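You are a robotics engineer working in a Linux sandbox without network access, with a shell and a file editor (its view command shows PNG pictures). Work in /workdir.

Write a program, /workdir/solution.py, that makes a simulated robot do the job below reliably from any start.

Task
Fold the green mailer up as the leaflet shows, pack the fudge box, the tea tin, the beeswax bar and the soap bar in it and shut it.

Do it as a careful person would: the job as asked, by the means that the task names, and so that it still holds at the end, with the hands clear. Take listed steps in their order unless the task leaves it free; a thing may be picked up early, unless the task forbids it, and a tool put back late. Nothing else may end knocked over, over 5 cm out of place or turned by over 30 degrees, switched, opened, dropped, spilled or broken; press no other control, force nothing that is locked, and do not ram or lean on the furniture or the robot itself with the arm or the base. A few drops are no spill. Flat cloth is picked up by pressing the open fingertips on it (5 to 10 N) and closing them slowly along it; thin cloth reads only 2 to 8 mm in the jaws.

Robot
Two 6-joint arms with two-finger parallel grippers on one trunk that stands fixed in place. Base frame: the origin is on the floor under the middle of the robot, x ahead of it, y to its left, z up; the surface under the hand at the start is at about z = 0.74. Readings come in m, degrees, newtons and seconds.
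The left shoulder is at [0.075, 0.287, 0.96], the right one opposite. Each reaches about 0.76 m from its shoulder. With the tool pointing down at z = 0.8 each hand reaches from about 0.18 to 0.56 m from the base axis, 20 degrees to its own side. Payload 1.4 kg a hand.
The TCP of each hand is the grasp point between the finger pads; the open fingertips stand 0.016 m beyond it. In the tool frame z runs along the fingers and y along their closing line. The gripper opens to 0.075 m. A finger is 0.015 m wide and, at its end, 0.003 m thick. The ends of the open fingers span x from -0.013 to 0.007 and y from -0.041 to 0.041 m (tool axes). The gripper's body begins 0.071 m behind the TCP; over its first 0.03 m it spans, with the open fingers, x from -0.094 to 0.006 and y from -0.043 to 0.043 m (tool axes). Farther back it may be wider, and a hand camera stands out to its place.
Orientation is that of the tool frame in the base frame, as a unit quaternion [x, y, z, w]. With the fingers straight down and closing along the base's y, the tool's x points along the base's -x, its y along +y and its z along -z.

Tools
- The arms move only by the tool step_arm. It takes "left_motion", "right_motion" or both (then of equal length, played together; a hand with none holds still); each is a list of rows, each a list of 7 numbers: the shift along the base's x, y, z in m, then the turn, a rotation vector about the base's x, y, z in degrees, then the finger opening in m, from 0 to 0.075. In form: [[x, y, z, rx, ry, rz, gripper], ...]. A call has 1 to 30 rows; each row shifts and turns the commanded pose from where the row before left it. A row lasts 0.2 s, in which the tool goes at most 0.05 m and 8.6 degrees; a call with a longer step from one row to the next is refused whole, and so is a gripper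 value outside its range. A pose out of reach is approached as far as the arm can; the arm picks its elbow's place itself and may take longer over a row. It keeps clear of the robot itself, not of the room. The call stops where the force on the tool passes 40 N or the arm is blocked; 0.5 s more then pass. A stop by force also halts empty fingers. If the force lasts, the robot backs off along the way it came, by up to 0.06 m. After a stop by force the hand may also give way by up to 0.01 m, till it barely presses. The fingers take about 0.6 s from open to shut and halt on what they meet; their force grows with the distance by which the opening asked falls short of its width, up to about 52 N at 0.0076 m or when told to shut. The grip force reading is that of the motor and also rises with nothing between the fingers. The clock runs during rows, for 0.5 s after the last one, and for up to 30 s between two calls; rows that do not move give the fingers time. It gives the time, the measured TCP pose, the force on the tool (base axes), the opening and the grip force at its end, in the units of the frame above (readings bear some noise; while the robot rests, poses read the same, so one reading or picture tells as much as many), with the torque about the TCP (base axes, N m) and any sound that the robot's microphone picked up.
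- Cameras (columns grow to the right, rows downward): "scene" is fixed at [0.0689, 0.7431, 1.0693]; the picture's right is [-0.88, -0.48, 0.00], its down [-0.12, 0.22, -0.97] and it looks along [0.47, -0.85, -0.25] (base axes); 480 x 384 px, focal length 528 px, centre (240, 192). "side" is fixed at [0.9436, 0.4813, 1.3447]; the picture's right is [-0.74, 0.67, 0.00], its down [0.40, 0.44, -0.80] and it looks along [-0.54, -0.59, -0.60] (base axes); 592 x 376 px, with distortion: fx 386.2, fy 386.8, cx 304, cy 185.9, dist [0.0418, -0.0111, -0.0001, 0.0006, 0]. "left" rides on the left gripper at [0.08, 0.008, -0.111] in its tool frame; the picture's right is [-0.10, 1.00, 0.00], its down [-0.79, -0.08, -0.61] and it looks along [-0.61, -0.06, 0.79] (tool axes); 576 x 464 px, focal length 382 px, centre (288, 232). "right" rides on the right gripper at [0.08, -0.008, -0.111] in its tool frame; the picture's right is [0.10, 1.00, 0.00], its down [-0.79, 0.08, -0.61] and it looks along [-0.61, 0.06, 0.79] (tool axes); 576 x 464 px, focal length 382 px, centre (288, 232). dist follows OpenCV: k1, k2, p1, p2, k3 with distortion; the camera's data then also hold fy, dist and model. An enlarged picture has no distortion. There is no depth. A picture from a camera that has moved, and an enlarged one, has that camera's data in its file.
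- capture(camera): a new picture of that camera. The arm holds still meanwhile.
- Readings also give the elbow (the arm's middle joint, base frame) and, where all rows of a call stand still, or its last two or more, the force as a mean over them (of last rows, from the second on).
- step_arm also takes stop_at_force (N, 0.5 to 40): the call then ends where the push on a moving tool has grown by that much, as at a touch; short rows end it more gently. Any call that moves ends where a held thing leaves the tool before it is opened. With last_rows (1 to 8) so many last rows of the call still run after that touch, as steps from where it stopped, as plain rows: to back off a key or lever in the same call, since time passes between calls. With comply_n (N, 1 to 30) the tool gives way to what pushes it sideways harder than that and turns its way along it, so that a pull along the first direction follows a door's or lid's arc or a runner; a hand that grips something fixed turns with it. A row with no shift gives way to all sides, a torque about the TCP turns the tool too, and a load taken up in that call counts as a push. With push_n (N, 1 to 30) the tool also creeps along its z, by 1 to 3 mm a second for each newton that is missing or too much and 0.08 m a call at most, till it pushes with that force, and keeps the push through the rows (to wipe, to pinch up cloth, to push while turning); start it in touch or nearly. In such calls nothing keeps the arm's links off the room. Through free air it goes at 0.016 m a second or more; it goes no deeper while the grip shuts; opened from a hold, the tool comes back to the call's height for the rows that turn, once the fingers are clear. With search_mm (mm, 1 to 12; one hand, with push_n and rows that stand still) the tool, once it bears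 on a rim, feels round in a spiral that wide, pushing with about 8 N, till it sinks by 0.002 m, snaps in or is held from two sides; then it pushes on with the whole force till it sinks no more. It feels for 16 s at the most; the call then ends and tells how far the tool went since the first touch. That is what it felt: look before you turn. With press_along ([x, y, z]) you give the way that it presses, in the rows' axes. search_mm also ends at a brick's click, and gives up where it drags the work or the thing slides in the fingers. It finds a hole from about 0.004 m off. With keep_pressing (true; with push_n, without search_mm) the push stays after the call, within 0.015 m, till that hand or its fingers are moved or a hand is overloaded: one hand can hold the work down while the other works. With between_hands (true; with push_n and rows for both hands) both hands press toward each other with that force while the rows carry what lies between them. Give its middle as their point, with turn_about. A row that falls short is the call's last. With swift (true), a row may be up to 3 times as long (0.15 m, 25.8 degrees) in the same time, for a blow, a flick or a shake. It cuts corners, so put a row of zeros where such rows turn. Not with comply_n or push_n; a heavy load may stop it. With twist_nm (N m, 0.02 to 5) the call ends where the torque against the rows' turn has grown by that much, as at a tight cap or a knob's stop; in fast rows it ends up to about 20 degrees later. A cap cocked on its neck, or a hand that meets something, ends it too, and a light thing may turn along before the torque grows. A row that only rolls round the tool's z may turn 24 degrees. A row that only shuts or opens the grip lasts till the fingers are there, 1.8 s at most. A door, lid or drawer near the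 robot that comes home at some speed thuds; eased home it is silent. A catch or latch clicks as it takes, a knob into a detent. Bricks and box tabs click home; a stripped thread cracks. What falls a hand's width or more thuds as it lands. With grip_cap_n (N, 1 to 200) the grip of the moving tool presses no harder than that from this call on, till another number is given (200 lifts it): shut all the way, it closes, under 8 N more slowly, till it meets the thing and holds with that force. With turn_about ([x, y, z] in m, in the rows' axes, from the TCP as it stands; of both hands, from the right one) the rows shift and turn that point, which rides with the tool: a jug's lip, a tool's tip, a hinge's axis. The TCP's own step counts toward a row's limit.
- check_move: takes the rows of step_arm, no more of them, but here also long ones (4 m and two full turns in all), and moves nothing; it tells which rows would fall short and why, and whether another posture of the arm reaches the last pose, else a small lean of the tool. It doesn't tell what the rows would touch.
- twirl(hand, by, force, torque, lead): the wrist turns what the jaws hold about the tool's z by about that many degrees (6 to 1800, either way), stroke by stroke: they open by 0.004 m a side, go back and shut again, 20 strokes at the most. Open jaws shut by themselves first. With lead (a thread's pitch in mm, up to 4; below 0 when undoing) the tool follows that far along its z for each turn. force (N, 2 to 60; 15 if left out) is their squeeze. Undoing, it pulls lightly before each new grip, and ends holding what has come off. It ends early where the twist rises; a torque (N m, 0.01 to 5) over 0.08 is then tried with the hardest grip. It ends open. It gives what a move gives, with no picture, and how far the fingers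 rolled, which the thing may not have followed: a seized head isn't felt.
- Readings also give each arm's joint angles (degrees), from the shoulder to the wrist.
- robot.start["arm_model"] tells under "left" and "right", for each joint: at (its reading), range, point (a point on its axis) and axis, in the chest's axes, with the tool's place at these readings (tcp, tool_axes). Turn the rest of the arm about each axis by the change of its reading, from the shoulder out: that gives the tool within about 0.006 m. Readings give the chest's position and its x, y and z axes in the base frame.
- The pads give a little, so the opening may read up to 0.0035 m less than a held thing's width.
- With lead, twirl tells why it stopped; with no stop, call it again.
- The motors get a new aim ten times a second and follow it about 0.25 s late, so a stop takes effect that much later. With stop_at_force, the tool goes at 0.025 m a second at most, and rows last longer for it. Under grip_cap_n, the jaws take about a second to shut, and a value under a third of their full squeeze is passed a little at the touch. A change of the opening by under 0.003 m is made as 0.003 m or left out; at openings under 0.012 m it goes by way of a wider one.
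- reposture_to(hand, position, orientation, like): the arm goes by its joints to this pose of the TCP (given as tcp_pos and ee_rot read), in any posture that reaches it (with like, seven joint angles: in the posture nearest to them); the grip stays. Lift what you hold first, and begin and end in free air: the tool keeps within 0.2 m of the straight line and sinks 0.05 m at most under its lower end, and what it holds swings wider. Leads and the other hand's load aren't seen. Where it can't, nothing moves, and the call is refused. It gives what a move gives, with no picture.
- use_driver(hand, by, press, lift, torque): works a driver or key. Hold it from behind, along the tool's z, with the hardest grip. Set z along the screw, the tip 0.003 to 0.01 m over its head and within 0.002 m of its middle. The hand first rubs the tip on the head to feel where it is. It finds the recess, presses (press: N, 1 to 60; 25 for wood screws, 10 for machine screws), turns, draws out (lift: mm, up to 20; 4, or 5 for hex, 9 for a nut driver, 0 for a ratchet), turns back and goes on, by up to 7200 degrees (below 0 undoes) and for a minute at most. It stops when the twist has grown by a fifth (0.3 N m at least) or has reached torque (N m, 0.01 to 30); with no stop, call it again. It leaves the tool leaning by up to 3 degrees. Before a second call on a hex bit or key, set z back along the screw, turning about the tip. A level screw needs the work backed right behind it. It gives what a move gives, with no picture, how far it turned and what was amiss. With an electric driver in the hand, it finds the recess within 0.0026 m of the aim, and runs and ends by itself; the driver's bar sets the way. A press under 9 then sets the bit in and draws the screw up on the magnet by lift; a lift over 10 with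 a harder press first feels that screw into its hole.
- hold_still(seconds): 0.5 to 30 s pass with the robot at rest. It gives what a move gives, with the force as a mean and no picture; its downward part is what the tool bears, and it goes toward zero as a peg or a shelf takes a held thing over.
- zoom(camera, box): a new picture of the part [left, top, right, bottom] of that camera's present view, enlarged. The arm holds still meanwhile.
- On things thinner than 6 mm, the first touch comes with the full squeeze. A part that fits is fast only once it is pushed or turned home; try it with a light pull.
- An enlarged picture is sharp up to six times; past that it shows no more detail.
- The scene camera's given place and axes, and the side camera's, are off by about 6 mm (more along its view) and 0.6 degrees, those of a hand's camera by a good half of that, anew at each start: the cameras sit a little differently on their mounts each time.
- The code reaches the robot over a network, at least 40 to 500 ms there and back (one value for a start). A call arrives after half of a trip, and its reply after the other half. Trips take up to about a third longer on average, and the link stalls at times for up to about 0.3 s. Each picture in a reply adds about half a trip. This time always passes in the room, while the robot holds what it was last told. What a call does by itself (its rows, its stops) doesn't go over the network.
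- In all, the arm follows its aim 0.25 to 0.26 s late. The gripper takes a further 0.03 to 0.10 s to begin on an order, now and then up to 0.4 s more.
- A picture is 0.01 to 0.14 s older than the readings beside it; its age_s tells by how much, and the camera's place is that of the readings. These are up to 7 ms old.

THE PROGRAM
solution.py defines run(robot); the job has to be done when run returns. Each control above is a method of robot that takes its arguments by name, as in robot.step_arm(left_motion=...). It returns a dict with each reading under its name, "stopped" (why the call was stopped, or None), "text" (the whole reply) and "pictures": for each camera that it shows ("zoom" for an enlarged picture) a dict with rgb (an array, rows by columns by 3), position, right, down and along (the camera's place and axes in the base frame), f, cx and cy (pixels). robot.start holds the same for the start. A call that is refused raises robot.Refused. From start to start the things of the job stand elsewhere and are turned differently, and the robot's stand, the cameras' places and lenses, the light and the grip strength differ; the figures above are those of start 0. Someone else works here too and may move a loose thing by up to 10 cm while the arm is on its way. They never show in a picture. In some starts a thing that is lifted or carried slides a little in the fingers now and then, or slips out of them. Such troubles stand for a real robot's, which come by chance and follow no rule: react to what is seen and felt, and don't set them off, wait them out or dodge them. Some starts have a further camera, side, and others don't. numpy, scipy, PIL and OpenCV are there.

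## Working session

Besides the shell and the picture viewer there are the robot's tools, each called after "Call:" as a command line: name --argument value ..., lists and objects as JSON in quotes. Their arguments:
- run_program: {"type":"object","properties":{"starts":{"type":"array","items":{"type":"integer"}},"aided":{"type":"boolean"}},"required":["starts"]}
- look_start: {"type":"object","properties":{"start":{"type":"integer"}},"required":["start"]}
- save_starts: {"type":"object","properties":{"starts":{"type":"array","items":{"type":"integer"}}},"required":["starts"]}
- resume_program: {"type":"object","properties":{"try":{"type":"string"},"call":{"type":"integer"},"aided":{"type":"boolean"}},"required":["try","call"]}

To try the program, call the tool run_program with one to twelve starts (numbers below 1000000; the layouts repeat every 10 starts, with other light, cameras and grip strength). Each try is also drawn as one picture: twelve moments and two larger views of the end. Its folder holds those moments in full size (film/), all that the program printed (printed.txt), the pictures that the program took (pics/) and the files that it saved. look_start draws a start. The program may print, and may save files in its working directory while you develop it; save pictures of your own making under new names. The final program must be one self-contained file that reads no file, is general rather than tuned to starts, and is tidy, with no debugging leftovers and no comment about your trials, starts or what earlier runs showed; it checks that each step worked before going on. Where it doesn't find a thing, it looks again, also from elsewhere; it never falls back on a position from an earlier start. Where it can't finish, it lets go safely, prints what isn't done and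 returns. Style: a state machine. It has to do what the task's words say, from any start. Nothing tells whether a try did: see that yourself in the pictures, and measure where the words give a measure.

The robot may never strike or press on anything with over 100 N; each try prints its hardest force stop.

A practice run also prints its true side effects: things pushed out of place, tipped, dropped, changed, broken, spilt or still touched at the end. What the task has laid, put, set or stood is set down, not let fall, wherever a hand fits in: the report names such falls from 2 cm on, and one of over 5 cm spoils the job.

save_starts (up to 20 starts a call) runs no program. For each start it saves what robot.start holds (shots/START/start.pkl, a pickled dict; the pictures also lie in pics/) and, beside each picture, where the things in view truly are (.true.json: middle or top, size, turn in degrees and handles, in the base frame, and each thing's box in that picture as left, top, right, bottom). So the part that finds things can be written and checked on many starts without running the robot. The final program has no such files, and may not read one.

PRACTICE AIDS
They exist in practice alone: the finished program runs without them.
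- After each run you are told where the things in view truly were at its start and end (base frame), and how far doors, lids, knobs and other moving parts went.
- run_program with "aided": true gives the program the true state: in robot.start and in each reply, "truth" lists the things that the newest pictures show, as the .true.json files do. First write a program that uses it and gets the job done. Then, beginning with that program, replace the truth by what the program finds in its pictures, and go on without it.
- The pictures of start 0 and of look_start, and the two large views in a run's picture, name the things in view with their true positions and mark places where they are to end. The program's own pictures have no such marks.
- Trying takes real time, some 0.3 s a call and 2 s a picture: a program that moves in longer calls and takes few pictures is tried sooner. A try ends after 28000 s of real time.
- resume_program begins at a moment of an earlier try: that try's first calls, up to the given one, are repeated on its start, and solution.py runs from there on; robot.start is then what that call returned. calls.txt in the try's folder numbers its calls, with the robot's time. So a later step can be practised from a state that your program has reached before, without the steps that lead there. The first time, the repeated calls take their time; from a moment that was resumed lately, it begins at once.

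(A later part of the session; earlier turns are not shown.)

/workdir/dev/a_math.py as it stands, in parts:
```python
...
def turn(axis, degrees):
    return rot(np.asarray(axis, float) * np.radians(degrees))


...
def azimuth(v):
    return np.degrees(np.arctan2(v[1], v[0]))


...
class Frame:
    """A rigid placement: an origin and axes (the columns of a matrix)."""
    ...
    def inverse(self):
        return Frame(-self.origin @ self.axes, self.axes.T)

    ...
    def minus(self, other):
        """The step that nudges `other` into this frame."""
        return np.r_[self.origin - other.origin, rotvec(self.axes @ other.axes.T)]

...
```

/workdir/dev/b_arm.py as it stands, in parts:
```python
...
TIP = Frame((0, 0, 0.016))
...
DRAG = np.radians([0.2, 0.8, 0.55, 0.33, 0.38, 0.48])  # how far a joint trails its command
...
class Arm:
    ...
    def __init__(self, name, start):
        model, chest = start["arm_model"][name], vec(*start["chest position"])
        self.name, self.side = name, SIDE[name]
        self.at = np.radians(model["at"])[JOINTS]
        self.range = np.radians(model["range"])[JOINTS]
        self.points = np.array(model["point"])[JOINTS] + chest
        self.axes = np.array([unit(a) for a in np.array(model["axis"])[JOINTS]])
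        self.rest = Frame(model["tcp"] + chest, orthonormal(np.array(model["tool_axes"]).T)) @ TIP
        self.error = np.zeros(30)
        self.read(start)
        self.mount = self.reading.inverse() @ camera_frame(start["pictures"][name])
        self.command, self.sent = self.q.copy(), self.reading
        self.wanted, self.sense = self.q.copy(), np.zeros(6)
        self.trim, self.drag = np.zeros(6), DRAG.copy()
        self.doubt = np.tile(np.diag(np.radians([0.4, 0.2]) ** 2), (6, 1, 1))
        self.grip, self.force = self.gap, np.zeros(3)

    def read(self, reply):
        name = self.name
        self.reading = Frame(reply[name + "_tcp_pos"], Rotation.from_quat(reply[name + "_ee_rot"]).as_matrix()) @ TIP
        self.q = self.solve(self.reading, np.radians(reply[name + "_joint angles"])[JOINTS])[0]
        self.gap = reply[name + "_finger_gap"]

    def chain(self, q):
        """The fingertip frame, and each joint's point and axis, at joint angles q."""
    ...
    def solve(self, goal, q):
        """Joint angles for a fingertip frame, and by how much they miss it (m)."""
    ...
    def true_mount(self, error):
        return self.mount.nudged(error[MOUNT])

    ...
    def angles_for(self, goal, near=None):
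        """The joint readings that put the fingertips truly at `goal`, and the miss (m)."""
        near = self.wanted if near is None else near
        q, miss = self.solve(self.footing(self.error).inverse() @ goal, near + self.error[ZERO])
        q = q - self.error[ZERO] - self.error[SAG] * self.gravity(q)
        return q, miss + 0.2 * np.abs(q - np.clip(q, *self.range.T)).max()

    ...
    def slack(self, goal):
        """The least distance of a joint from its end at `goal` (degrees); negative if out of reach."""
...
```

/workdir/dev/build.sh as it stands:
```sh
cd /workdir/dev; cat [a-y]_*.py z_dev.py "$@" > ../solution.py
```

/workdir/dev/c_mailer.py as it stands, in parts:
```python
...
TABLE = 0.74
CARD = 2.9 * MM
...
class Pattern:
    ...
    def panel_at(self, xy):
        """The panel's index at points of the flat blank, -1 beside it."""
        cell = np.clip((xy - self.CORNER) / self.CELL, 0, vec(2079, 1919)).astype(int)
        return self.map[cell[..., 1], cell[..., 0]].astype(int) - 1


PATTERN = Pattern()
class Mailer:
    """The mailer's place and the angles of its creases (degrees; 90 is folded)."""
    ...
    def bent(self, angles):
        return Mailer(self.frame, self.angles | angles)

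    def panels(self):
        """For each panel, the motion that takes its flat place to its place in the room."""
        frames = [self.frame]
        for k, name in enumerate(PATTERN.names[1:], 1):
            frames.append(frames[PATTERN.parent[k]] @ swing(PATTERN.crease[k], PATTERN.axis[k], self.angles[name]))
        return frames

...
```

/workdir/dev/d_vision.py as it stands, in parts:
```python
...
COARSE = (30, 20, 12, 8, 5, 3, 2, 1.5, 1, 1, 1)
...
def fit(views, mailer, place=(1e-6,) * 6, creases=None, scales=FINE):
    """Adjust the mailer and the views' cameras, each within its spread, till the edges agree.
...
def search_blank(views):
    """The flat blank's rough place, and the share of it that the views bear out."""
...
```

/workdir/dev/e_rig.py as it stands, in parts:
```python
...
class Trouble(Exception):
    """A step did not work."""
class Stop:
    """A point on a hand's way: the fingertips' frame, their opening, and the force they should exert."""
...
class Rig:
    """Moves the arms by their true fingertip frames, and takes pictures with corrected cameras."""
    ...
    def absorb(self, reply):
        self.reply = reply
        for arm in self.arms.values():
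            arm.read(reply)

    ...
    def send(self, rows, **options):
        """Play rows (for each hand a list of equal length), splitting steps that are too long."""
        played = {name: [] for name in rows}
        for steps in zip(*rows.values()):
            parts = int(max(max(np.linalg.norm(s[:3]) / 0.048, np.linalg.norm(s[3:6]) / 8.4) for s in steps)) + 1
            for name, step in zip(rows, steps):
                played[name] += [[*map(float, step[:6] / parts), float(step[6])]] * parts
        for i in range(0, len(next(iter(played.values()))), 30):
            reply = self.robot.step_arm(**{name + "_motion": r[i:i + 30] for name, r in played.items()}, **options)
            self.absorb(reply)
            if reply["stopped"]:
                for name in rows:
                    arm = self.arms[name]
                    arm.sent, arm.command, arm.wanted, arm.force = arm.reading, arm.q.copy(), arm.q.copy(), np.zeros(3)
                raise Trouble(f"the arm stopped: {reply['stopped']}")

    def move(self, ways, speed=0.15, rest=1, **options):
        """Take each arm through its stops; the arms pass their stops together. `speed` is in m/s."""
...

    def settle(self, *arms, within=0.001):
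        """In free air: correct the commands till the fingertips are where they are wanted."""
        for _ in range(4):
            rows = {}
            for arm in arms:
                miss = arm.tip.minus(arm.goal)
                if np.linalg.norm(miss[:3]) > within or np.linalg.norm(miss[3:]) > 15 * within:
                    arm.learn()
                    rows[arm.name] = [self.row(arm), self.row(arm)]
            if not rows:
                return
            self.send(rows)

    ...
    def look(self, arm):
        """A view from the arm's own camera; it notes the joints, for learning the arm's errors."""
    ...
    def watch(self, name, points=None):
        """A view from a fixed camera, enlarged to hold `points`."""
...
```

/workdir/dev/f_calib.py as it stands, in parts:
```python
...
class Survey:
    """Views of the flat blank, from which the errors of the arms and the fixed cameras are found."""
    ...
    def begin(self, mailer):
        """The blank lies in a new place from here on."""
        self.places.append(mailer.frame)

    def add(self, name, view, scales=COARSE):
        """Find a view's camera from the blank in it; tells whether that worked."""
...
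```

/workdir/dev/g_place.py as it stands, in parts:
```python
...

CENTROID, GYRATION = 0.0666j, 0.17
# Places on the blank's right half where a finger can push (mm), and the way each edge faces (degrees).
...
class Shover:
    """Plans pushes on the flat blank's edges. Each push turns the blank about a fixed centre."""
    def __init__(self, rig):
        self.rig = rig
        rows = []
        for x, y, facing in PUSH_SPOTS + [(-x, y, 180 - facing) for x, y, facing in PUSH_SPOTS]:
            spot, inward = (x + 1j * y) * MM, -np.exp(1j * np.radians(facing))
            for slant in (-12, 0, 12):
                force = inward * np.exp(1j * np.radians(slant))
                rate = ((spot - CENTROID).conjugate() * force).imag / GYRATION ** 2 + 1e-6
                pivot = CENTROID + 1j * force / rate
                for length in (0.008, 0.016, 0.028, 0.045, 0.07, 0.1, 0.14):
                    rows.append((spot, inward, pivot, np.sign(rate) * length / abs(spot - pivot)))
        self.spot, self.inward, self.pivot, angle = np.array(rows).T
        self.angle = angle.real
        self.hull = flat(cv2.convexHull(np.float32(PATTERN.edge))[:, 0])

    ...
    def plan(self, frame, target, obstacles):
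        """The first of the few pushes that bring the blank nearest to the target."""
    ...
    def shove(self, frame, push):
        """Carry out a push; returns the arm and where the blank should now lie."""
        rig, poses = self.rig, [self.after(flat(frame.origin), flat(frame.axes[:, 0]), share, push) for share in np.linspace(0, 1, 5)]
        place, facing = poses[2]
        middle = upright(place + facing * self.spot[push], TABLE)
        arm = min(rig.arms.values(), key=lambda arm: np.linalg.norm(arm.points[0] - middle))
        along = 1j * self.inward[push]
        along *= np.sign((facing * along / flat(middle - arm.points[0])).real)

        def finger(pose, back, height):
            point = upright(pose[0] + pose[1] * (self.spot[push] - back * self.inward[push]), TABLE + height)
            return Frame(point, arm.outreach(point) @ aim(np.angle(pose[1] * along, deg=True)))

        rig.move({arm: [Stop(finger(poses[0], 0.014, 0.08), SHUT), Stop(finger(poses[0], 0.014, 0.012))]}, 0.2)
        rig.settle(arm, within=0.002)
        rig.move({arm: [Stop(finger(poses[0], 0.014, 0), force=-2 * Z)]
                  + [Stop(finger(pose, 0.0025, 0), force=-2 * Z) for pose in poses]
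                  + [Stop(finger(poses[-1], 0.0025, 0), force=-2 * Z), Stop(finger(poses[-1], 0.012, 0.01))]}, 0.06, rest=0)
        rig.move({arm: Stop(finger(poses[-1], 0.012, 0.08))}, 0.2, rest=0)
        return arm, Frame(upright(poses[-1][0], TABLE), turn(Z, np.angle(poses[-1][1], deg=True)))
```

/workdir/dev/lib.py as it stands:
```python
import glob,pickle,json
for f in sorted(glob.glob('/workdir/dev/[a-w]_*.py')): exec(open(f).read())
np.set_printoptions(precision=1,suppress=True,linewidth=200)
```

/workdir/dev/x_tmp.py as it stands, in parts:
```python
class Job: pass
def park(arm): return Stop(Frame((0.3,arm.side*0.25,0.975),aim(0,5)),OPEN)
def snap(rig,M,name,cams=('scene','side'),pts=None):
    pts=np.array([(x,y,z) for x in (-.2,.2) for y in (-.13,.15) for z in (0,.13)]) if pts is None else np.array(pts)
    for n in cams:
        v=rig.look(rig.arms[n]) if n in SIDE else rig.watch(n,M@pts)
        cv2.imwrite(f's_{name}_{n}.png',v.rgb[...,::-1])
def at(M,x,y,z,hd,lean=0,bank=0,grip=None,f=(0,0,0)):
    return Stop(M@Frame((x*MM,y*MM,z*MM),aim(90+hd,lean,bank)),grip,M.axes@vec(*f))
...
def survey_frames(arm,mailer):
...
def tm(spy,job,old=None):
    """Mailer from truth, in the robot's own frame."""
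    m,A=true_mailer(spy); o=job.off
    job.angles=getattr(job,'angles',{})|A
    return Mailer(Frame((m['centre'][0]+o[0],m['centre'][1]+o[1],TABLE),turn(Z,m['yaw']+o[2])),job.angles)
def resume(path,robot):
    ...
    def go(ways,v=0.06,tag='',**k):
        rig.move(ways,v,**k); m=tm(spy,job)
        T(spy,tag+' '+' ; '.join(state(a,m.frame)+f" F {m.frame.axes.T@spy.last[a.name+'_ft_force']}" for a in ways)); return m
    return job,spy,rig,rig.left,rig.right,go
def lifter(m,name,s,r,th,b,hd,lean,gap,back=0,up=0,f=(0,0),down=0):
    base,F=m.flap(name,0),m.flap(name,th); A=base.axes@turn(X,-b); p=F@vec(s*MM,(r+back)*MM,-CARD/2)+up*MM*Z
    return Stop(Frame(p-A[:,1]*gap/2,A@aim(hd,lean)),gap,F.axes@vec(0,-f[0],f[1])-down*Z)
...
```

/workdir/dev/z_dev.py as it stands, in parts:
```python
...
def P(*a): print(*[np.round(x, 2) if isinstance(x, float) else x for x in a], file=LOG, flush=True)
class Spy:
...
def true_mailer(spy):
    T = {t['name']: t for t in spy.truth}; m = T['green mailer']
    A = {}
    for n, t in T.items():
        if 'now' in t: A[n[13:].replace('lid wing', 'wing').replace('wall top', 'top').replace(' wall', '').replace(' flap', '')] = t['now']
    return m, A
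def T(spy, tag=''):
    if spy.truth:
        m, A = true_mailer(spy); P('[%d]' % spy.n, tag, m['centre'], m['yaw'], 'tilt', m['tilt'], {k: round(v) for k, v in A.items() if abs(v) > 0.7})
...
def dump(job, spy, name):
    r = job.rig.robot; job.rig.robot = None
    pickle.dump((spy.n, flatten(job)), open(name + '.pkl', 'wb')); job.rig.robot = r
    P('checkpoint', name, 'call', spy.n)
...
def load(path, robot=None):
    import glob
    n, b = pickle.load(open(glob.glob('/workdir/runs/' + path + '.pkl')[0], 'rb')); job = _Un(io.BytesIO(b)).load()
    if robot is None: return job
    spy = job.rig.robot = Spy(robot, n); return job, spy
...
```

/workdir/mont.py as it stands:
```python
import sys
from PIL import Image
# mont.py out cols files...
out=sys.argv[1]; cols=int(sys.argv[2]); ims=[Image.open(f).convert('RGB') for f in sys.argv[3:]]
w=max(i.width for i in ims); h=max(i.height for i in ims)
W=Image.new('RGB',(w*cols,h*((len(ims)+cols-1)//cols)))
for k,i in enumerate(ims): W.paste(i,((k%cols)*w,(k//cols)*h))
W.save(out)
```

Call:
run_program --starts '[0]'

```text
start 0: the program ran to its end; ended at 64 s after 150 calls; force stops 0; side effects: none; picture: runs/017_start0/film.png
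truly, at the start (base frame, m): green mailer middle [0.453, 0.0, 0.741], turned -147.0 degrees; fudge box middle [0.4, 0.282, 0.749], turned -10.0 degrees; green mailer inside top [0.455, -0.003, 0.743], turned -147.0 degrees; tea tin middle [0.587, 0.245, 0.749], turned 179.0 degrees; beeswax bar middle [0.386, -0.454, 0.748], turned -100.0 degrees; soap bar middle [0.293, -0.324, 0.749], turned 179.0 degrees; green mailer right back ear middle [0.393, -0.154, 0.741], turned to 0.0 degrees (shut 90.0, open 0.0); green mailer right lid wing middle [0.459, -0.23, 0.741], turned to 0.0 degrees (shut 90.0, open 0.0); green mailer right inner wall middle [0.278, -0.114, 0.741], turned to 0.0 degrees (shut 90.0, open 0.0); green mailer right wall top middle [0.306, -0.095, 0.741], turned to 0.0 degrees (shut 90.0, open 0.0); green mailer right front ear middle [0.287, 0.007, 0.741], turned to -0.0 degrees (shut 90.0, open 0.0); green mailer right outer wall middle [0.335, -0.076, 0.741], turned to 0.0 degrees (shut 90.0, open 0.0); green mailer front wall middle [0.399, 0.082, 0.741], turned to 0.0 degrees (shut 90.0, open 0.0); green mailer back wall middle [0.506, -0.082, 0.741], turned to -0.0 degrees (shut 90.0, open 0.0); green mailer lid middle [0.559, -0.162, 0.741], turned to 0.0 degrees (shut 90.0, open 0.0); green mailer tuck flap middle [0.61, -0.24, 0.741], turned to -0.0 degrees (shut 90.0, open 0.0)
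truly, at the end (base frame, m): green mailer middle [0.453, 0.0, 0.741], turned -147.0 degrees; fudge box middle [0.4, 0.282, 0.749], turned -10.0 degrees; green mailer inside top [0.455, -0.003, 0.743], turned -147.0 degrees; tea tin middle [0.587, 0.245, 0.749], turned 179.0 degrees; beeswax bar middle [0.386, -0.454, 0.748], turned -100.0 degrees; soap bar middle [0.293, -0.324, 0.749], turned 179.0 degrees; green mailer right back ear middle [0.393, -0.154, 0.741], turned to 0.0 degrees (shut 90.0, open 0.0); green mailer right wall top middle [0.306, -0.095, 0.741], turned to 0.0 degrees (shut 90.0, open 0.0); green mailer right outer wall middle [0.335, -0.076, 0.741], turned to 0.0 degrees (shut 90.0, open 0.0); green mailer right inner wall middle [0.278, -0.114, 0.741], turned to 0.0 degrees (shut 90.0, open 0.0); green mailer right lid wing middle [0.459, -0.23, 0.741], turned to 0.0 degrees (shut 90.0, open 0.0); green mailer right front ear middle [0.287, 0.007, 0.741], turned to -0.0 degrees (shut 90.0, open 0.0); green mailer back wall middle [0.506, -0.082, 0.741], turned to -0.0 degrees (shut 90.0, open 0.0); green mailer lid middle [0.559, -0.162, 0.741], turned to 0.0 degrees (shut 90.0, open 0.0); green mailer front wall middle [0.399, 0.082, 0.741], turned to 0.0 degrees (shut 90.0, open 0.0); green mailer tuck flap middle [0.61, -0.24, 0.741], turned to -0.0 degrees (shut 90.0, open 0.0)
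truly, parts that move: green mailer right back ear turns from 90 (shut) to 0 (open) degrees: 0 at the start, 0 to 0 on the way, 0 at the end; green mailer right lid wing turns from 90 (shut) to 0 (open) degrees: 0 at the start, 0 to 0 on the way, 0 at the end; green mailer right inner wall turns from 90 (shut) to 0 (open) degrees: 0 at the start, 0 to 0 on the way, 0 at the end; green mailer right wall top turns from 90 (shut) to 0 (open) degrees: 0 at the start, 0 to 0 on the way, 0 at the end; green mailer right front ear turns from 90 (shut) to 0 (open) degrees: -0 at the start, -0 to -0 on the way, -0 at the end; green mailer right outer wall turns from 90 (shut) to 0 (open) degrees: 0 at the start, 0 to 0 on the way, 0 at the end; green mailer front wall turns from 90 (shut) to 0 (open) degrees: 0 at the start, 0 to 0 on the way, 0 at the end; green mailer back wall turns from 90 (shut) to 0 (open) degrees: -0 at the start, -0 to -0 on the way, -0 at the end
```

```bash
cd /workdir/runs; cat 017*/log.txt | cut -c1-700
```

```text
{'stopped': None, 'text': 'every row is in reach', 'every row is in reach': '', 'pictures': {}}
-0.04 90 0 0 ['z0.745 x>0.215 body', 'z0.79 x>0.210 body']
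-0.04 90 15 -14 ['z0.745 x>0.235 body', 'z0.79 x>0.230 body']
-0.04 90 15 -35 ['z0.745 x>0.275 body', 'z0.79 x>0.265 body']
-0.04 90 15 -55 ['z0.745 x>0.355 body', 'z0.79 x>0.310 body']
-0.04 0 0 0 ['z0.745 x>0.170 body', 'z0.79 x>0.170 body']
-0.04 0 30 0 ['z0.745 x>0.320 body', 'z0.79 x>0.320 body']
-0.2 90 0 0 ['z0.745 x>0.215 body', 'z0.79 x>0.210 body']
-0.2 90 15 -14 ['z0.745 x>0.235 body', 'z0.79 x>0.230 body']
-0.2 90 15 -35 ['z0.745 x>0.280  m and 0.0 degrees; no clear posture reaches the last pose from here; it does with the tool turned by [-10.0, 10.0, -4.0] degrees about the base axes)', 'z0.79 x>0.265 body']
-0.2 90 15 -55 ['z0.745 x>0.400 body', 'z0.79 x>0.345 5 m and 0.0 degrees; no clear posture reaches the last pose from here; it does with the tool turned by [-9.0, 0.0, -12.0] degrees about the base axes)']
-0.2 0 0 0 ['z0.745 x>0.190 body', 'z0.79 x>0.170 body']
-0.2 0 30 0 ['z0.745 x>0.320 body', 'z0.79 x>0.320 body']
56.8 [ 0.3  1.  -0.9  0.5 -0.5  0.3] [-0.2  3.9 -1.6  3.4 12.4  2.7]
[ 0.5 -0.5  0.6 -0.4  0.1  0.6] r at [ 378.5 -148.   848.1] miss [-1.5  2.  -1.9] [0.  0.3 0.2] gap 39.9
[-0.1  0.9 -0.7  0.7 -0.4 -0.1] r at [ 348.8 -149.5  850.2] miss [-1.2  0.5  0.2] [-0.1  0.3 -0.2] gap 39.9
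[-0.1  0.6  0.5 -0.3 -0.3 -0.1] r at [ 349.9 -149.6  880.9] miss [-0.1  0.4  0.9] [ 0.  -0.1 -0.3] gap 39.9
[-0.1 -0.4 -0.9  0.5 -0.3 -0.1] r at [ 350.4 -149.4  849. ] miss [ 0.4  0.6 -1. ] [-0.1  0.2 -0.4] gap 39.9
```

```bash
cd /workdir/dev; python3 - <<'E'
s=open('/workdir/dev/e_rig.py').read()
s=s.replace('''    def settle(self''','''    def resume(self, arm):
        """In free air: give the arm its place outright, so that later steps start from a known command."""
        arm.sent = arm.chain(arm.wanted)[0]
        tcp = arm.sent @ TIP.inverse()
        self.absorb(self.robot.reposture_to(
            hand=arm.name, position=tcp.origin.tolist(), orientation=Rotation.from_matrix(tcp.axes).as_quat().tolist(),
            like=np.degrees(np.insert(arm.wanted, 2, 0)).tolist()))

    def settle(self''')
open('/workdir/dev/e_rig.py','w').write(s)
s=open('/workdir/dev/x_tmp.py').read()
s=s.replace("T(spy,tag+' '+","T(spy,str(tag)+' '+")
open('/workdir/dev/x_tmp.py','w').write(s)
E
cat > e6.py <<'E'
def run(robot):
    job,spy,rig,L,R,go=resume('015*/cal',robot); m=tm(spy,job); M=m.frame
    for a in (L,R):
        rig.resume(a); a.trim*=0; a.drag=DRAG.copy(); a.doubt=np.tile(np.diag(np.radians([0.4,0.2])**2),(6,1,1))
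    dump(job,spy,'s')
    go({L:[at(M,-45,0,80,0,0,-15,grip=0),at(M,-45,0,12,0,0,-15)]},0.2); rig.settle(L)
    go({L:at(M,-45,0,3,0,0,-15,f=(0,0,-20))})
    lf=lambda th,r=63.2,b=12,**k:lifter(m,'front',-80,r,th,b,0,20,.05,**k)
    go({R:[lf(0,back=5,up=70),lf(0,back=5,up=10)]},0.2); rig.settle(R)
    go({R:[lf(0,back=5,down=2),lf(0,f=(5,0),down=2)]},0.04)
    for th in (6,15,30,45,60,70): go({R:lf(th,f=(5,2.5))},0.04,th)
    snap(rig,M,'a',('scene','side'))
    m=go({R:[lf(55,b=20),lf(35,b=30,back=5)]}); th=m.angles['front']
    dump(job,spy,'a')
    for top in (70,90,110,125,140):
        ps=lambda a,F=0:lf(a,r=48,b=max(-20,80-a),f=(0,F))
        go({R:ps(th-12)}); go({R:[ps(a,0 if a==th else 4) for a in np.linspace(th,top,5)]},0.05,top)
        for F in (7,10):
            if true_mailer(spy)[1].get('front',0)<top-2: go({R:ps(top,F)},0.05,f'{top} F{F}')
        if top==125: snap(rig,M,'c',('scene','side'))
        est=top-24-.16*top; m=go({R:[ps(a) for a in np.linspace(top,est,4)]},0.06,'free'); th=m.angles['front']
E
sh build.sh e6.py
```

```text
(no output)
```

Call:
resume_program --try "015_start0" --call 180 --aided true

```text
start 0: the program crashed; ended at 367 s after 23 calls; force stops 0; side effects: gift mailer is still touched; picture: runs/018_start0/film.png
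truly, at the start (base frame, m): green mailer middle [0.453, 0.0, 0.741], turned -147.0 degrees; fudge box middle [0.4, 0.282, 0.749], turned -10.0 degrees; green mailer inside top [0.455, -0.003, 0.743], turned -147.0 degrees; tea tin middle [0.587, 0.245, 0.749], turned 179.0 degrees; beeswax bar middle [0.386, -0.454, 0.748], turned -100.0 degrees; soap bar middle [0.293, -0.324, 0.749], turned 179.0 degrees; green mailer right back ear middle [0.393, -0.154, 0.741], turned to 0.0 degrees (shut 90.0, open 0.0); green mailer right lid wing middle [0.459, -0.23, 0.741], turned to 0.0 degrees (shut 90.0, open 0.0); green mailer right inner wall middle [0.278, -0.114, 0.741], turned to 0.0 degrees (shut 90.0, open 0.0); green mailer right wall top middle [0.306, -0.095, 0.741], turned to 0.0 degrees (shut 90.0, open 0.0); green mailer right front ear middle [0.287, 0.007, 0.741], turned to -0.0 degrees (shut 90.0, open 0.0); green mailer right outer wall middle [0.335, -0.076, 0.741], turned to 0.0 degrees (shut 90.0, open 0.0); green mailer front wall middle [0.399, 0.082, 0.741], turned to 0.0 degrees (shut 90.0, open 0.0); green mailer back wall middle [0.506, -0.082, 0.741], turned to -0.0 degrees (shut 90.0, open 0.0); green mailer lid middle [0.559, -0.162, 0.741], turned to 0.0 degrees (shut 90.0, open 0.0); green mailer tuck flap middle [0.61, -0.24, 0.741], turned to -0.0 degrees (shut 90.0, open 0.0)
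truly, at the end (base frame, m): green mailer middle [0.351, -0.024, 0.741], turned -94.0 degrees; fudge box middle [0.4, 0.282, 0.749], turned -10.0 degrees; green mailer inside top [0.355, -0.024, 0.743], turned -94.0 degrees; tea tin middle [0.587, 0.245, 0.749], turned 179.0 degrees; beeswax bar middle [0.386, -0.454, 0.748], turned -100.0 degrees; soap bar middle [0.294, -0.33, 0.749], turned -173.0 degrees; green mailer left outer wall middle [0.359, 0.116, 0.742], turned to 0.0 degrees (shut 90.0, open 0.0); green mailer front wall middle [0.253, -0.018, 0.742], turned to 0.0 degrees (shut 90.0, open 0.0); green mailer back wall middle [0.449, -0.03, 0.742], turned to 0.0 degrees (shut 90.0, open 0.0); green mailer left wall top middle [0.362, 0.151, 0.742], turned to -0.0 degrees (shut 90.0, open 0.0); green mailer left front ear middle [0.263, 0.117, 0.742], turned to 0.2 degrees (shut 90.0, open 0.0); green mailer right front ear middle [0.246, -0.152, 0.742], turned to 0.0 degrees (shut 90.0, open 0.0); green mailer left back ear middle [0.456, 0.105, 0.742], turned to 0.0 degrees (shut 90.0, open 0.0); green mailer left inner wall middle [0.364, 0.185, 0.742], turned to 0.0 degrees (shut 90.0, open 0.0); green mailer right outer wall middle [0.342, -0.163, 0.741], turned to -0.0 degrees (shut 90.0, open 0.0); green mailer right wall top middle [0.34, -0.198, 0.741], turned to 0.0 degrees (shut 90.0, open 0.0)
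truly, parts that move: green mailer right back ear turns from 90 (shut) to 0 (open) degrees: 0 at the start, 0 to 0 on the way, 0 at the end; green mailer right lid wing turns from 90 (shut) to 0 (open) degrees: 0 at the start, 0 to 0 on the way, 0 at the end; green mailer right inner wall turns from 90 (shut) to 0 (open) degrees: 0 at the start, 0 to 0 on the way, 0 at the end; green mailer right wall top turns from 90 (shut) to 0 (open) degrees: 0 at the start, 0 to 0 on the way, 0 at the end; green mailer right front ear turns from 90 (shut) to 0 (open) degrees: -0 at the start, -0 to -0 on the way, 0 at the end; green mailer right outer wall turns from 90 (shut) to 0 (open) degrees: 0 at the start, 0 to 0 on the way, -0 at the end; green mailer front wall turns from 90 (shut) to 0 (open) degrees: 0 at the start, 0 to 0 on the way, 0 at the end; green mailer back wall turns from 90 (shut) to 0 (open) degrees: -0 at the start, -0 to -0 on the way, 0 at the end
Traceback (most recent call last):
  File "solution.py", line 964, in run
    go({R:ps(th-12)}); go({R:[ps(a,0 if a==th else 4) for a in np.linspace(th,top,5)]},0.05,top)
    ~~^^^^^^^^^^^^^^^
  File "solution.py", line 881, in go
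    rig.move(ways,v,**k); m=tm(spy,job)
    ~~~~~~~~^^^^^^^^^^^^
  File "solution.py", line 605, in move
    raise Trouble(f"the {arm.name} hand cannot reach {stop.frame.origin.round(3)}")
<run_path>.Trouble: the right hand cannot reach [ 0.2 -0.1  0.8]
```

```bash
cd /workdir/runs; cat 018*/log.txt; python3 ../mont.py /tmp/m.png 2 018*/s_*.png
```

```text
checkpoint s call 182
[183]  l at [-46.5  -2.2   9.2] miss [-1.4 -2.1 -2.8] [-0.2  0.6  0.1] gap 0.0 F [-1.2 -2.7  1.8] [0.351, -0.024, 0.742] -94.0 tilt 0 {}
[188]  l at [-54.   -4.    0.7] miss [-8.9 -4.  -2.3] [-0.6  2.   0.1] gap 0.0 F [ 0.8  0.4 22.1] [0.351, -0.024, 0.741] -94.0 tilt 0 {}
   [189] right hand out of reach, approached as far as the arm can: row 16 (row 16: the arm would meet the robot's body; short by 0.009 m and 3.0 degrees)
[189]  r at [  88.7 -107.2   80.6] miss [ 8.6  3.1 65.5] [-1.1 -0.7 -3.5] gap 50.0 F [0.6 2.2 3.4] [0.351, -0.024, 0.741] -94.0 tilt 0 {}
   [192] right hand out of reach, approached as far as the arm can: row 1 (row 1: the arm would meet the robot's body; short by 0.005 m and 1.0 degrees)
   [193] right hand out of reach, approached as far as the arm can: row 1 (row 1: the arm would meet the robot's body; short by 0.006 m and 1.0 degrees)
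   [194] right hand out of reach, approached as far as the arm can: row 1 (row 1: the arm would meet the robot's body; short by 0.008 m and 1.0 degrees)
[194]  r at [  93.3 -118.1   70.5] miss [ 13.2 -12.8  65.4] [-1.4 -2.2 -0.6] gap 50.0 F [0.1 0.5 1.7] [0.351, -0.024, 0.741] -94.0 tilt 0 {}
[195] 6 r at [  81.7 -107.8   89.4] miss [ 1.6 -2.6 77.7] [ 1.2  0.5 -0.5] gap 50.0 F [ 0.6  0.  -2.6] [0.351, -0.024, 0.741] -94.0 tilt 0 {}
[196] 15 r at [  82.2 -107.    97.9] miss [ 2.  -3.4 76.4] [ 1.3  0.6 -0.5] gap 50.0 F [ 0.2 -1.  -2.3] [0.351, -0.024, 0.741] -94.0 tilt 0 {}
[197] 30 r at [  84.8 -103.4  110.7] miss [ 4.6 -5.7 73.7] [ 1.1 -0.4 -0.3] gap 50.0 F [-1.4 -0.8 -2.3] [0.351, -0.024, 0.741] -94.0 tilt 0 {}
[198] 45 r at [ 90.3 -96.8 121.5] miss [10.1 -8.9 71.2] [ 0.3 -1.4 -0.5] gap 50.0 F [ 0.7 -1.2 -1.2] [0.351, -0.024, 0.741] -94.0 tilt 0 {}
[199] 60 r at [ 93.4 -89.7 128.8] miss [ 13.3 -14.7  68.2] [-0.8 -1.7 -0.2] gap 50.0 F [ 1.6 -2.5 -1. ] [0.351, -0.024, 0.741] -94.0 tilt 0 {}
[200] 70 r at [100.8 -89.2 120.8] miss [ 20.6 -24.   55.3] [-3.3 -3.9 -0.3] gap 50.0 F [ 0.6 -2.5 -1.1] [0.351, -0.024, 0.741] -94.0 tilt 0 {}
   [203] right hand out of reach, approached as far as the arm can: row 6 (row 6: the arm would meet the robot's body; short by 0.011 m and 3.0 degrees)
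[203]  r at [ 106.8 -137.5  107.5] miss [ 26.6 -35.9  55.7] [-10.2  -3.6  -0.3] gap 50.0 F [-1.4  2.1  0.8] [0.351, -0.024, 0.741] -94.0 tilt 0 {}
checkpoint a call 203
```

```bash
cd /workdir/dev; python3 - <<'E'
s=open('/workdir/dev/e_rig.py').read()
s=s.replace('''            if reply["stopped"]:
                for name in rows:
                    arm = self.arms[name]
                    arm.sent, arm.command, arm.wanted, arm.force = arm.reading, arm.q.copy(), arm.q.copy(), np.zeros(3)
                raise Trouble(f"the arm stopped: {reply['stopped']}")
''','''            if reply["stopped"] or "out of reach" in reply["text"]:
                for name in rows:
                    self.arms[name].lose_track()
                raise Trouble(f"the arm stopped short: {reply['stopped'] or 'out of reach'}")
''')
s=s.replace('''        arm.sent = arm.chain(arm.wanted)[0]
''','''        arm.sent, arm.lost = arm.chain(arm.wanted)[0], False
''')
open('/workdir/dev/e_rig.py','w').write(s)
s=open('/workdir/dev/b_arm.py').read()
s=s.replace('''        self.command, self.sent = self.q.copy(), self.reading
        self.wanted, self.sense = self.q.copy(), np.zeros(6)
        self.trim, self.drag = np.zeros(6), DRAG.copy()
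''','''        self.lose_track()
        self.sense, self.trim, self.drag = np.zeros(6), np.zeros(6), DRAG.copy()
''').replace('''        self.grip, self.force = self.gap, np.zeros(3)
''','''        self.grip = self.gap

    def lose_track(self):
        """Take the readings for the command, which is not known exactly."""
        self.sent, self.command, self.wanted = self.reading, self.q.copy(), self.q.copy()
        self.force, self.lost = np.zeros(3), True
''')
open('/workdir/dev/b_arm.py','w').write(s)
s=open('/workdir/dev/g_place.py').read()
s=s.replace("(0.008, 0.016, 0.028,","(0.014, 0.02, 0.03,").replace("finger(pose, 0.0025, 0)","finger(pose, -0.001, 0)").replace("finger(poses[-1], 0.0025, 0)","finger(poses[-1], -0.001, 0)").replace("0.0666j, 0.17","0.0666j, 0.18")
open('/workdir/dev/g_place.py','w').write(s)
E
sed -i 's/arm.side\*0.25,0.975/arm.side*0.36,0.975/' x_tmp.py
cat > e4.py <<'E'
def run(robot):
    spy=Spy(robot); job=Job(); rig=job.rig=Rig(spy)
    rig.move({a:park(a) for a in rig.arms.values()},0.2)
    for a in rig.arms.values(): rig.resume(a)
    pts=lambda m:m.frame@np.c_[PATTERN.edge,0*PATTERN.owner]
    def find():
        vs=[rig.watch('scene')]
        m,score=search_blank(vs); m,sh,_=fit(vs,m,(.02,.02,1e-6,1e-6,1e-6,.2),scales=COARSE); T(spy,f'seen {m.frame.origin*1000} {m.frame.yaw:.1f} {score:.2f} {sh[0]:.2f}'); return m
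    sv=job.survey=Survey(rig)
    def survey(m,part):
        sv.begin(m)
        for n in rig.fixed: sv.add(n,rig.watch(n,pts(m)))
        m=sv.solve()
        for arm in rig.arms.values():
            for f in survey_frames(arm,m)[part]:
                rig.move({arm:Stop(f)},0.2,rest=2); rig.settle(arm,within=0.002)
                v=rig.look(arm); f0=v.frame; ok=sv.add(arm.name,v); e=(v.frame@arm.true_mount(arm.error).inverse()).minus(f0@arm.true_mount(arm.error).inverse())
                P('    ',ok,'pred err',e[:3]*1000,np.degrees(e[3:])); m=sv.solve()
            rig.move({arm:park(arm)},0.2)
        P(m.frame.origin*1000,m.frame.yaw); T(spy); return m
    m=survey(find(),slice(0,4))
    sh=Shover(rig); tg=Frame((0.39,-0.0,TABLE),turn(Z,-90))
    for k in range(8):
        e=m.frame.minus(tg)
        if np.linalg.norm(e[:2])<0.015 and abs(e[5])<0.06: break
        p=sh.plan(m.frame,tg,[0.4+0.282j,0.587+0.245j,0.293-0.324j]); arm,f=sh.shove(m.frame,p); P('pred',sh.spot[p],f.origin*1000,f.yaw)
        rig.move({arm:park(arm)},0.2); m=find()
    job.mailer=survey(m,slice(4,8))
    dump(job,spy,'cal')
E
sh build.sh e4.py
cat > zz_check.py <<'E'
exec(open('/workdir/dev/lib.py').read()); exec(open('/workdir/dev/x_tmp.py').read())
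class Rb: pass
_r=Rb(); _r.start=pickle.load(open('/workdir/shots/0/start.pkl','rb')); rig=Rig(_r); L,R=rig.left,rig.right
def _box(lo,hi,d=.005):
    g=np.stack(np.meshgrid(*[np.linspace(a,b,max(2,int((b-a)/d)+1)) for a,b in zip(lo,hi)]),-1).reshape(-1,3)
    return g[(np.isclose(g,lo)|np.isclose(g,hi)).any(1)]
def _cyl(x,r,z0,z1): return np.array([(x+r*np.cos(a),r*np.sin(a),z) for a in np.linspace(0,6.28,28) for z in np.arange(z0,z1,.006)])
_parts={'rail':_box((-.096,-.05,-.106),(.008,.05,-.074)),'motor':_cyl(-.044,.028,-.16,-.106),'wrist':_cyl(-.044,.038,-.29,-.16),
 'stalk':_box((-.016,-.004,-.131),(.075,.004,-.123)),'cam':_box((.072,-.024,-.149),(.108,.024,-.113))}
_zs=np.r_[0:.02:.002,.02:.09:.004]
def fing(gap):
    back=np.interp(_zs,[0,.018,.046,.066,.088],[-.006,-.022,-.05,-.094,-.094]); th=np.interp(_zs,[0,.018,.046,.066,.088],[.0025,.006,.012,.022,.022])
    return np.array([(x,s*(gap/2+y),-z) for z,b,t in zip(_zs,back,th) for x in np.linspace(b,.006,int((.006-b)/.004)+2) for y in (0,t) for s in (1,-1)])
_g=np.stack(np.meshgrid(np.arange(-.25,.25,.002),np.arange(-.14,.32,.002)),-1).reshape(-1,2); _o=PATTERN.panel_at(_g)
_trees=[cKDTree(np.c_[_g[_o==k],np.full((_o==k).sum(),CARD/2)]) for k in range(len(PATTERN.names))]
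def cloud(stop,gap=None,skip=0.0):
    gap=stop.grip if stop.grip is not None else gap or 0; f=fing(gap); f=f[f[:,2]<=-skip]
    return {k:stop.frame@v for k,v in ({'finger':f}|_parts).items()}
def limbs(arm,stop):
    reach=stop.frame.origin-arm.points[0]
    q,_=arm.angles_for(stop.frame,np.radians([-arm.side*azimuth(reach),40,80,50,90,0])); pts=arm.chain(q)[1]
    return np.vstack([np.linspace(pts[1],pts[2],25),np.linspace(pts[2],pts[3],25)]),q
def check(arm,stop,m,other=None,skip=0.0,lim=15,tag='',quiet=False):
    c=cloud(stop,skip=skip); near=[]
    for k,F in enumerate(m.panels()):
        best=min((_trees[k].query(F.inverse()@v,distance_upper_bound=.05)[0].min()*1000-1.5,n) for n,v in c.items())
        if best[0]<lim: near.append((round(best[0]),PATTERN.names[k],best[1]))
    allp=np.vstack(list(c.values())); body=np.hypot(np.maximum(allp[:,0]-.162,0),np.maximum(allp[:,2]-.85,0)).min()*1000
    table=min(v[:,2].min() for n,v in c.items() if n!='finger')*1000-740; lm,q=limbs(arm,stop); sl=arm.slack(stop.frame); od=99
    if other is not None:
        oa=L if arm is R else R; oc=np.vstack(list(cloud(other).values())); ol=limbs(oa,other)[0]; t=cKDTree(oc)
        od=min(t.query(allp)[0].min(),t.query(lm)[0].min()-.035,cKDTree(ol).query(allp)[0].min()-.035,cKDTree(ol).query(lm)[0].min()-.07)*1000
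    if not quiet: print(f'{tag:10s} slack {sl:5.0f} body {body:4.0f} table {table:4.0f} other {od:4.0f} ',sorted(near))
    return sl,body,table,od,sorted(near)
M0=Frame((.39,0,TABLE),turn(Z,-90))
E
cat > /tmp/t.py <<'E'
exec(open('/workdir/dev/zz_check.py').read())
m=Mailer(M0); H=at(M0,-45,0,3,0,0,-15,grip=0); check(L,H,m)
for th,r,b in ((0,63,12),(30,63,12),(70,63,12),(35,63,30),(35,48,45),(70,48,10),(110,48,-20),(140,48,-20)):
    check(R,lifter(m,'front',-80,r,th,b,0,20,.05),m.bent({'front':th}),H,tag=str((th,b)))
E
python3 /tmp/t.py
```

```text
           slack    55 body  120 table   62 other   99  [(0, 'floor', 'finger')]
(0, 12)    slack    33 body   48 table   60 other   66  [(0, 'front', 'finger'), (12, 'floor', 'finger')]
(30, 12)   slack    36 body   63 table   92 other   68  [(1, 'front', 'finger')]
(70, 12)   slack    45 body  100 table  120 other   69  [(0, 'front', 'finger')]
(35, 30)   slack    24 body   33 table   82 other   72  [(1, 'front', 'finger')]
(35, 45)   slack    17 body   10 table   57 other   73  [(-1, 'front', 'finger'), (13, 'right front ear', 'finger')]
(70, 10)   slack    46 body  105 table  108 other   56  [(-1, 'front', 'finger'), (13, 'right front ear', 'finger')]
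(110, -20) slack    33 body  174 table   84 other   36  [(0, 'front', 'finger'), (13, 'right front ear', 'finger')]
(140, -20) slack    31 body  194 table   71 other   33  [(-1, 'front', 'finger'), (11, 'floor', 'finger')]
```

Call:
run_program --starts '[0]' --aided true

```text
start 0: the program crashed; ended at 100 s after 51 calls; force stops 1, the hardest at 40 N; side effects: none; picture: runs/019_start0/film.png
truly, at the start (base frame, m): green mailer middle [0.453, 0.0, 0.741], turned -147.0 degrees; fudge box middle [0.4, 0.282, 0.749], turned -10.0 degrees; green mailer inside top [0.455, -0.003, 0.743], turned -147.0 degrees; tea tin middle [0.587, 0.245, 0.749], turned 179.0 degrees; beeswax bar middle [0.386, -0.454, 0.748], turned -100.0 degrees; soap bar middle [0.293, -0.324, 0.749], turned 179.0 degrees; green mailer right back ear middle [0.393, -0.154, 0.741], turned to 0.0 degrees (shut 90.0, open 0.0); green mailer right lid wing middle [0.459, -0.23, 0.741], turned to 0.0 degrees (shut 90.0, open 0.0); green mailer right inner wall middle [0.278, -0.114, 0.741], turned to 0.0 degrees (shut 90.0, open 0.0); green mailer right wall top middle [0.306, -0.095, 0.741], turned to 0.0 degrees (shut 90.0, open 0.0); green mailer right front ear middle [0.287, 0.007, 0.741], turned to -0.0 degrees (shut 90.0, open 0.0); green mailer right outer wall middle [0.335, -0.076, 0.741], turned to 0.0 degrees (shut 90.0, open 0.0); green mailer front wall middle [0.399, 0.082, 0.741], turned to 0.0 degrees (shut 90.0, open 0.0); green mailer back wall middle [0.506, -0.082, 0.741], turned to -0.0 degrees (shut 90.0, open 0.0); green mailer lid middle [0.559, -0.162, 0.741], turned to 0.0 degrees (shut 90.0, open 0.0); green mailer tuck flap middle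 [0.61, -0.24, 0.741], turned to -0.0 degrees (shut 90.0, open 0.0)
truly, at the end (base frame, m): green mailer middle [0.384, -0.051, 0.742], turned -102.0 degrees; fudge box middle [0.4, 0.282, 0.749], turned -10.0 degrees; green mailer inside top [0.388, -0.051, 0.743], turned -102.0 degrees; tea tin middle [0.587, 0.245, 0.749], turned 179.0 degrees; beeswax bar middle [0.386, -0.454, 0.748], turned -100.0 degrees; soap bar middle [0.289, -0.362, 0.749], turned 153.0 degrees; green mailer right lid wing middle [0.552, -0.208, 0.742], turned to 0.1 degrees (shut 90.0, open 0.0); green mailer right back ear middle [0.452, -0.202, 0.742], turned to 0.0 degrees (shut 90.0, open 0.0); green mailer lid middle [0.574, -0.09, 0.742], turned to -0.0 degrees (shut 90.0, open 0.0); green mailer right outer wall middle [0.356, -0.188, 0.742], turned to -0.0 degrees (shut 90.0, open 0.0); green mailer right wall top middle [0.349, -0.222, 0.742], turned to 0.0 degrees (shut 90.0, open 0.0); green mailer back wall middle [0.48, -0.07, 0.742], turned to -0.0 degrees (shut 90.0, open 0.0); green mailer right inner wall middle [0.342, -0.255, 0.742], turned to 0.0 degrees (shut 90.0, open 0.0); green mailer tuck flap middle [0.665, -0.109, 0.742], turned to 0.0 degrees (shut 90.0, open 0.0); green mailer right front ear middle [0.262, -0.163, 0.742], turned to 0.0 degrees (shut 90.0, open 0.0); green mailer left lid wing middle [0.6, 0.028, 0.742], turned to 0.0 degrees (shut 90.0, open 0.0)
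truly, parts that move: green mailer right back ear turns from 90 (shut) to 0 (open) degrees: 0 at the start, 0 to 0 on the way, 0 at the end; green mailer right lid wing turns from 90 (shut) to 0 (open) degrees: 0 at the start, 0 to 0.1 on the way, 0.1 at the end; green mailer right inner wall turns from 90 (shut) to 0 (open) degrees: 0 at the start, 0 to 0 on the way, 0 at the end; green mailer right wall top turns from 90 (shut) to 0 (open) degrees: 0 at the start, 0 to 0 on the way, 0 at the end; green mailer right front ear turns from 90 (shut) to 0 (open) degrees: -0 at the start, -0 to -0 on the way, 0 at the end; green mailer right outer wall turns from 90 (shut) to 0 (open) degrees: 0 at the start, 0 to 0 on the way, -0 at the end; green mailer front wall turns from 90 (shut) to 0 (open) degrees: 0 at the start, 0 to 0 on the way, -0 at the end; green mailer back wall turns from 90 (shut) to 0 (open) degrees: -0 at the start, -0 to -0 on the way, -0 at the end
Traceback (most recent call last):
  File "solution.py", line 976, in run
    p=sh.plan(m.frame,tg,[0.4+0.282j,0.587+0.245j,0.293-0.324j]); arm,f=sh.shove(m.frame,p); P('pred',sh.spot[p],f.origin*1000,f.yaw)
                                                                        ~~~~~~~~^^^^^^^^^^^
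  File "solution.py", line 844, in shove
    rig.move({arm: [Stop(finger(poses[0], 0.014, 0), force=-2 * Z)]
    ~~~~~~~~^^^^^^^^^^^^^^^^^^^^^^^^^^^^^^^^^^^^^^^^^^^^^^^^^^^^^^^
  File "solution.py", line 618, in move
    self.send(rows, **options)
    ~~~~~~~~~^^^^^^^^^^^^^^^^^
  File "solution.py", line 589, in send
    raise Trouble(f"the arm stopped short: {reply['stopped'] or 'out of reach'}")
<run_path>.Trouble: the arm stopped short: stopped in row 3 (right hand): the force on the tool passed its limit at 40 N (the readings are from after the stop); the commanded pose is now the measured one
```

```bash
cd /workdir/runs; cat 019*/log.txt | cut -c1-300
```

```text
[4] seen [450.5  11.2 740. ] -146.8 0.99 0.41 [0.453, 0.0, 0.741] -147.0 tilt 0 {}
     True pred err [ 4.8  8.4 -1.1] [ 1.7 -1.4 -2.8]
     True pred err [2.5 7.4 2.1] [ 1.8 -0.8 -1.5]
     True pred err [ 3.  -0.4  1.7] [ 0.7 -1.4 -1.3]
     True pred err [-1.   0.6 -2. ] [ 0.1  0.1 -0.1]
     True pred err [ 9.9 -1.2 -5.8] [-0.5  1.6  2.6]
     True pred err [ 0.2 -3.2 -4.1] [-0.5  0.7  1.9]
     True pred err [ 1.1 -1.5  0.8] [ 0.6 -0.4 -0. ]
     True pred err [-2.7  0.1 -0.5] [ 0.  -0.1 -0.1]
[453.    4.8 740. ] -146.8
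[30]  [0.453, 0.0, 0.741] -147.0 tilt 0 {}
pred (-0.1665-0.098j) [385.9 -58.4 740. ] -126.64
[36] seen [395.8 -61.5 740. ] -127.6 0.96 0.38 [0.396, -0.068, 0.742] -128.0 tilt 0 {}
pred (-0.1665-0.098j) [ 375.1 -109.4  740. ] -118.25
[42] seen [ 380.9 -102.7  740. ] -119.4 0.97 0.38 [0.381, -0.11, 0.742] -119.0 tilt 0 {}
pred (0.15030000000000002+0.21j) [387.2 -29.8 740. ] -101.26
[47] seen [384.9 -45.  740. ] -101.7 0.98 0.38 [0.384, -0.051, 0.742] -102.0 tilt 0 {}
   [51] stops so far: 1, the hardest at 40 N | stopped in row 3 (right hand): the force on the tool passed its limit at 40 N (the readings are from after the stop); the commanded pose is now the measured one
```

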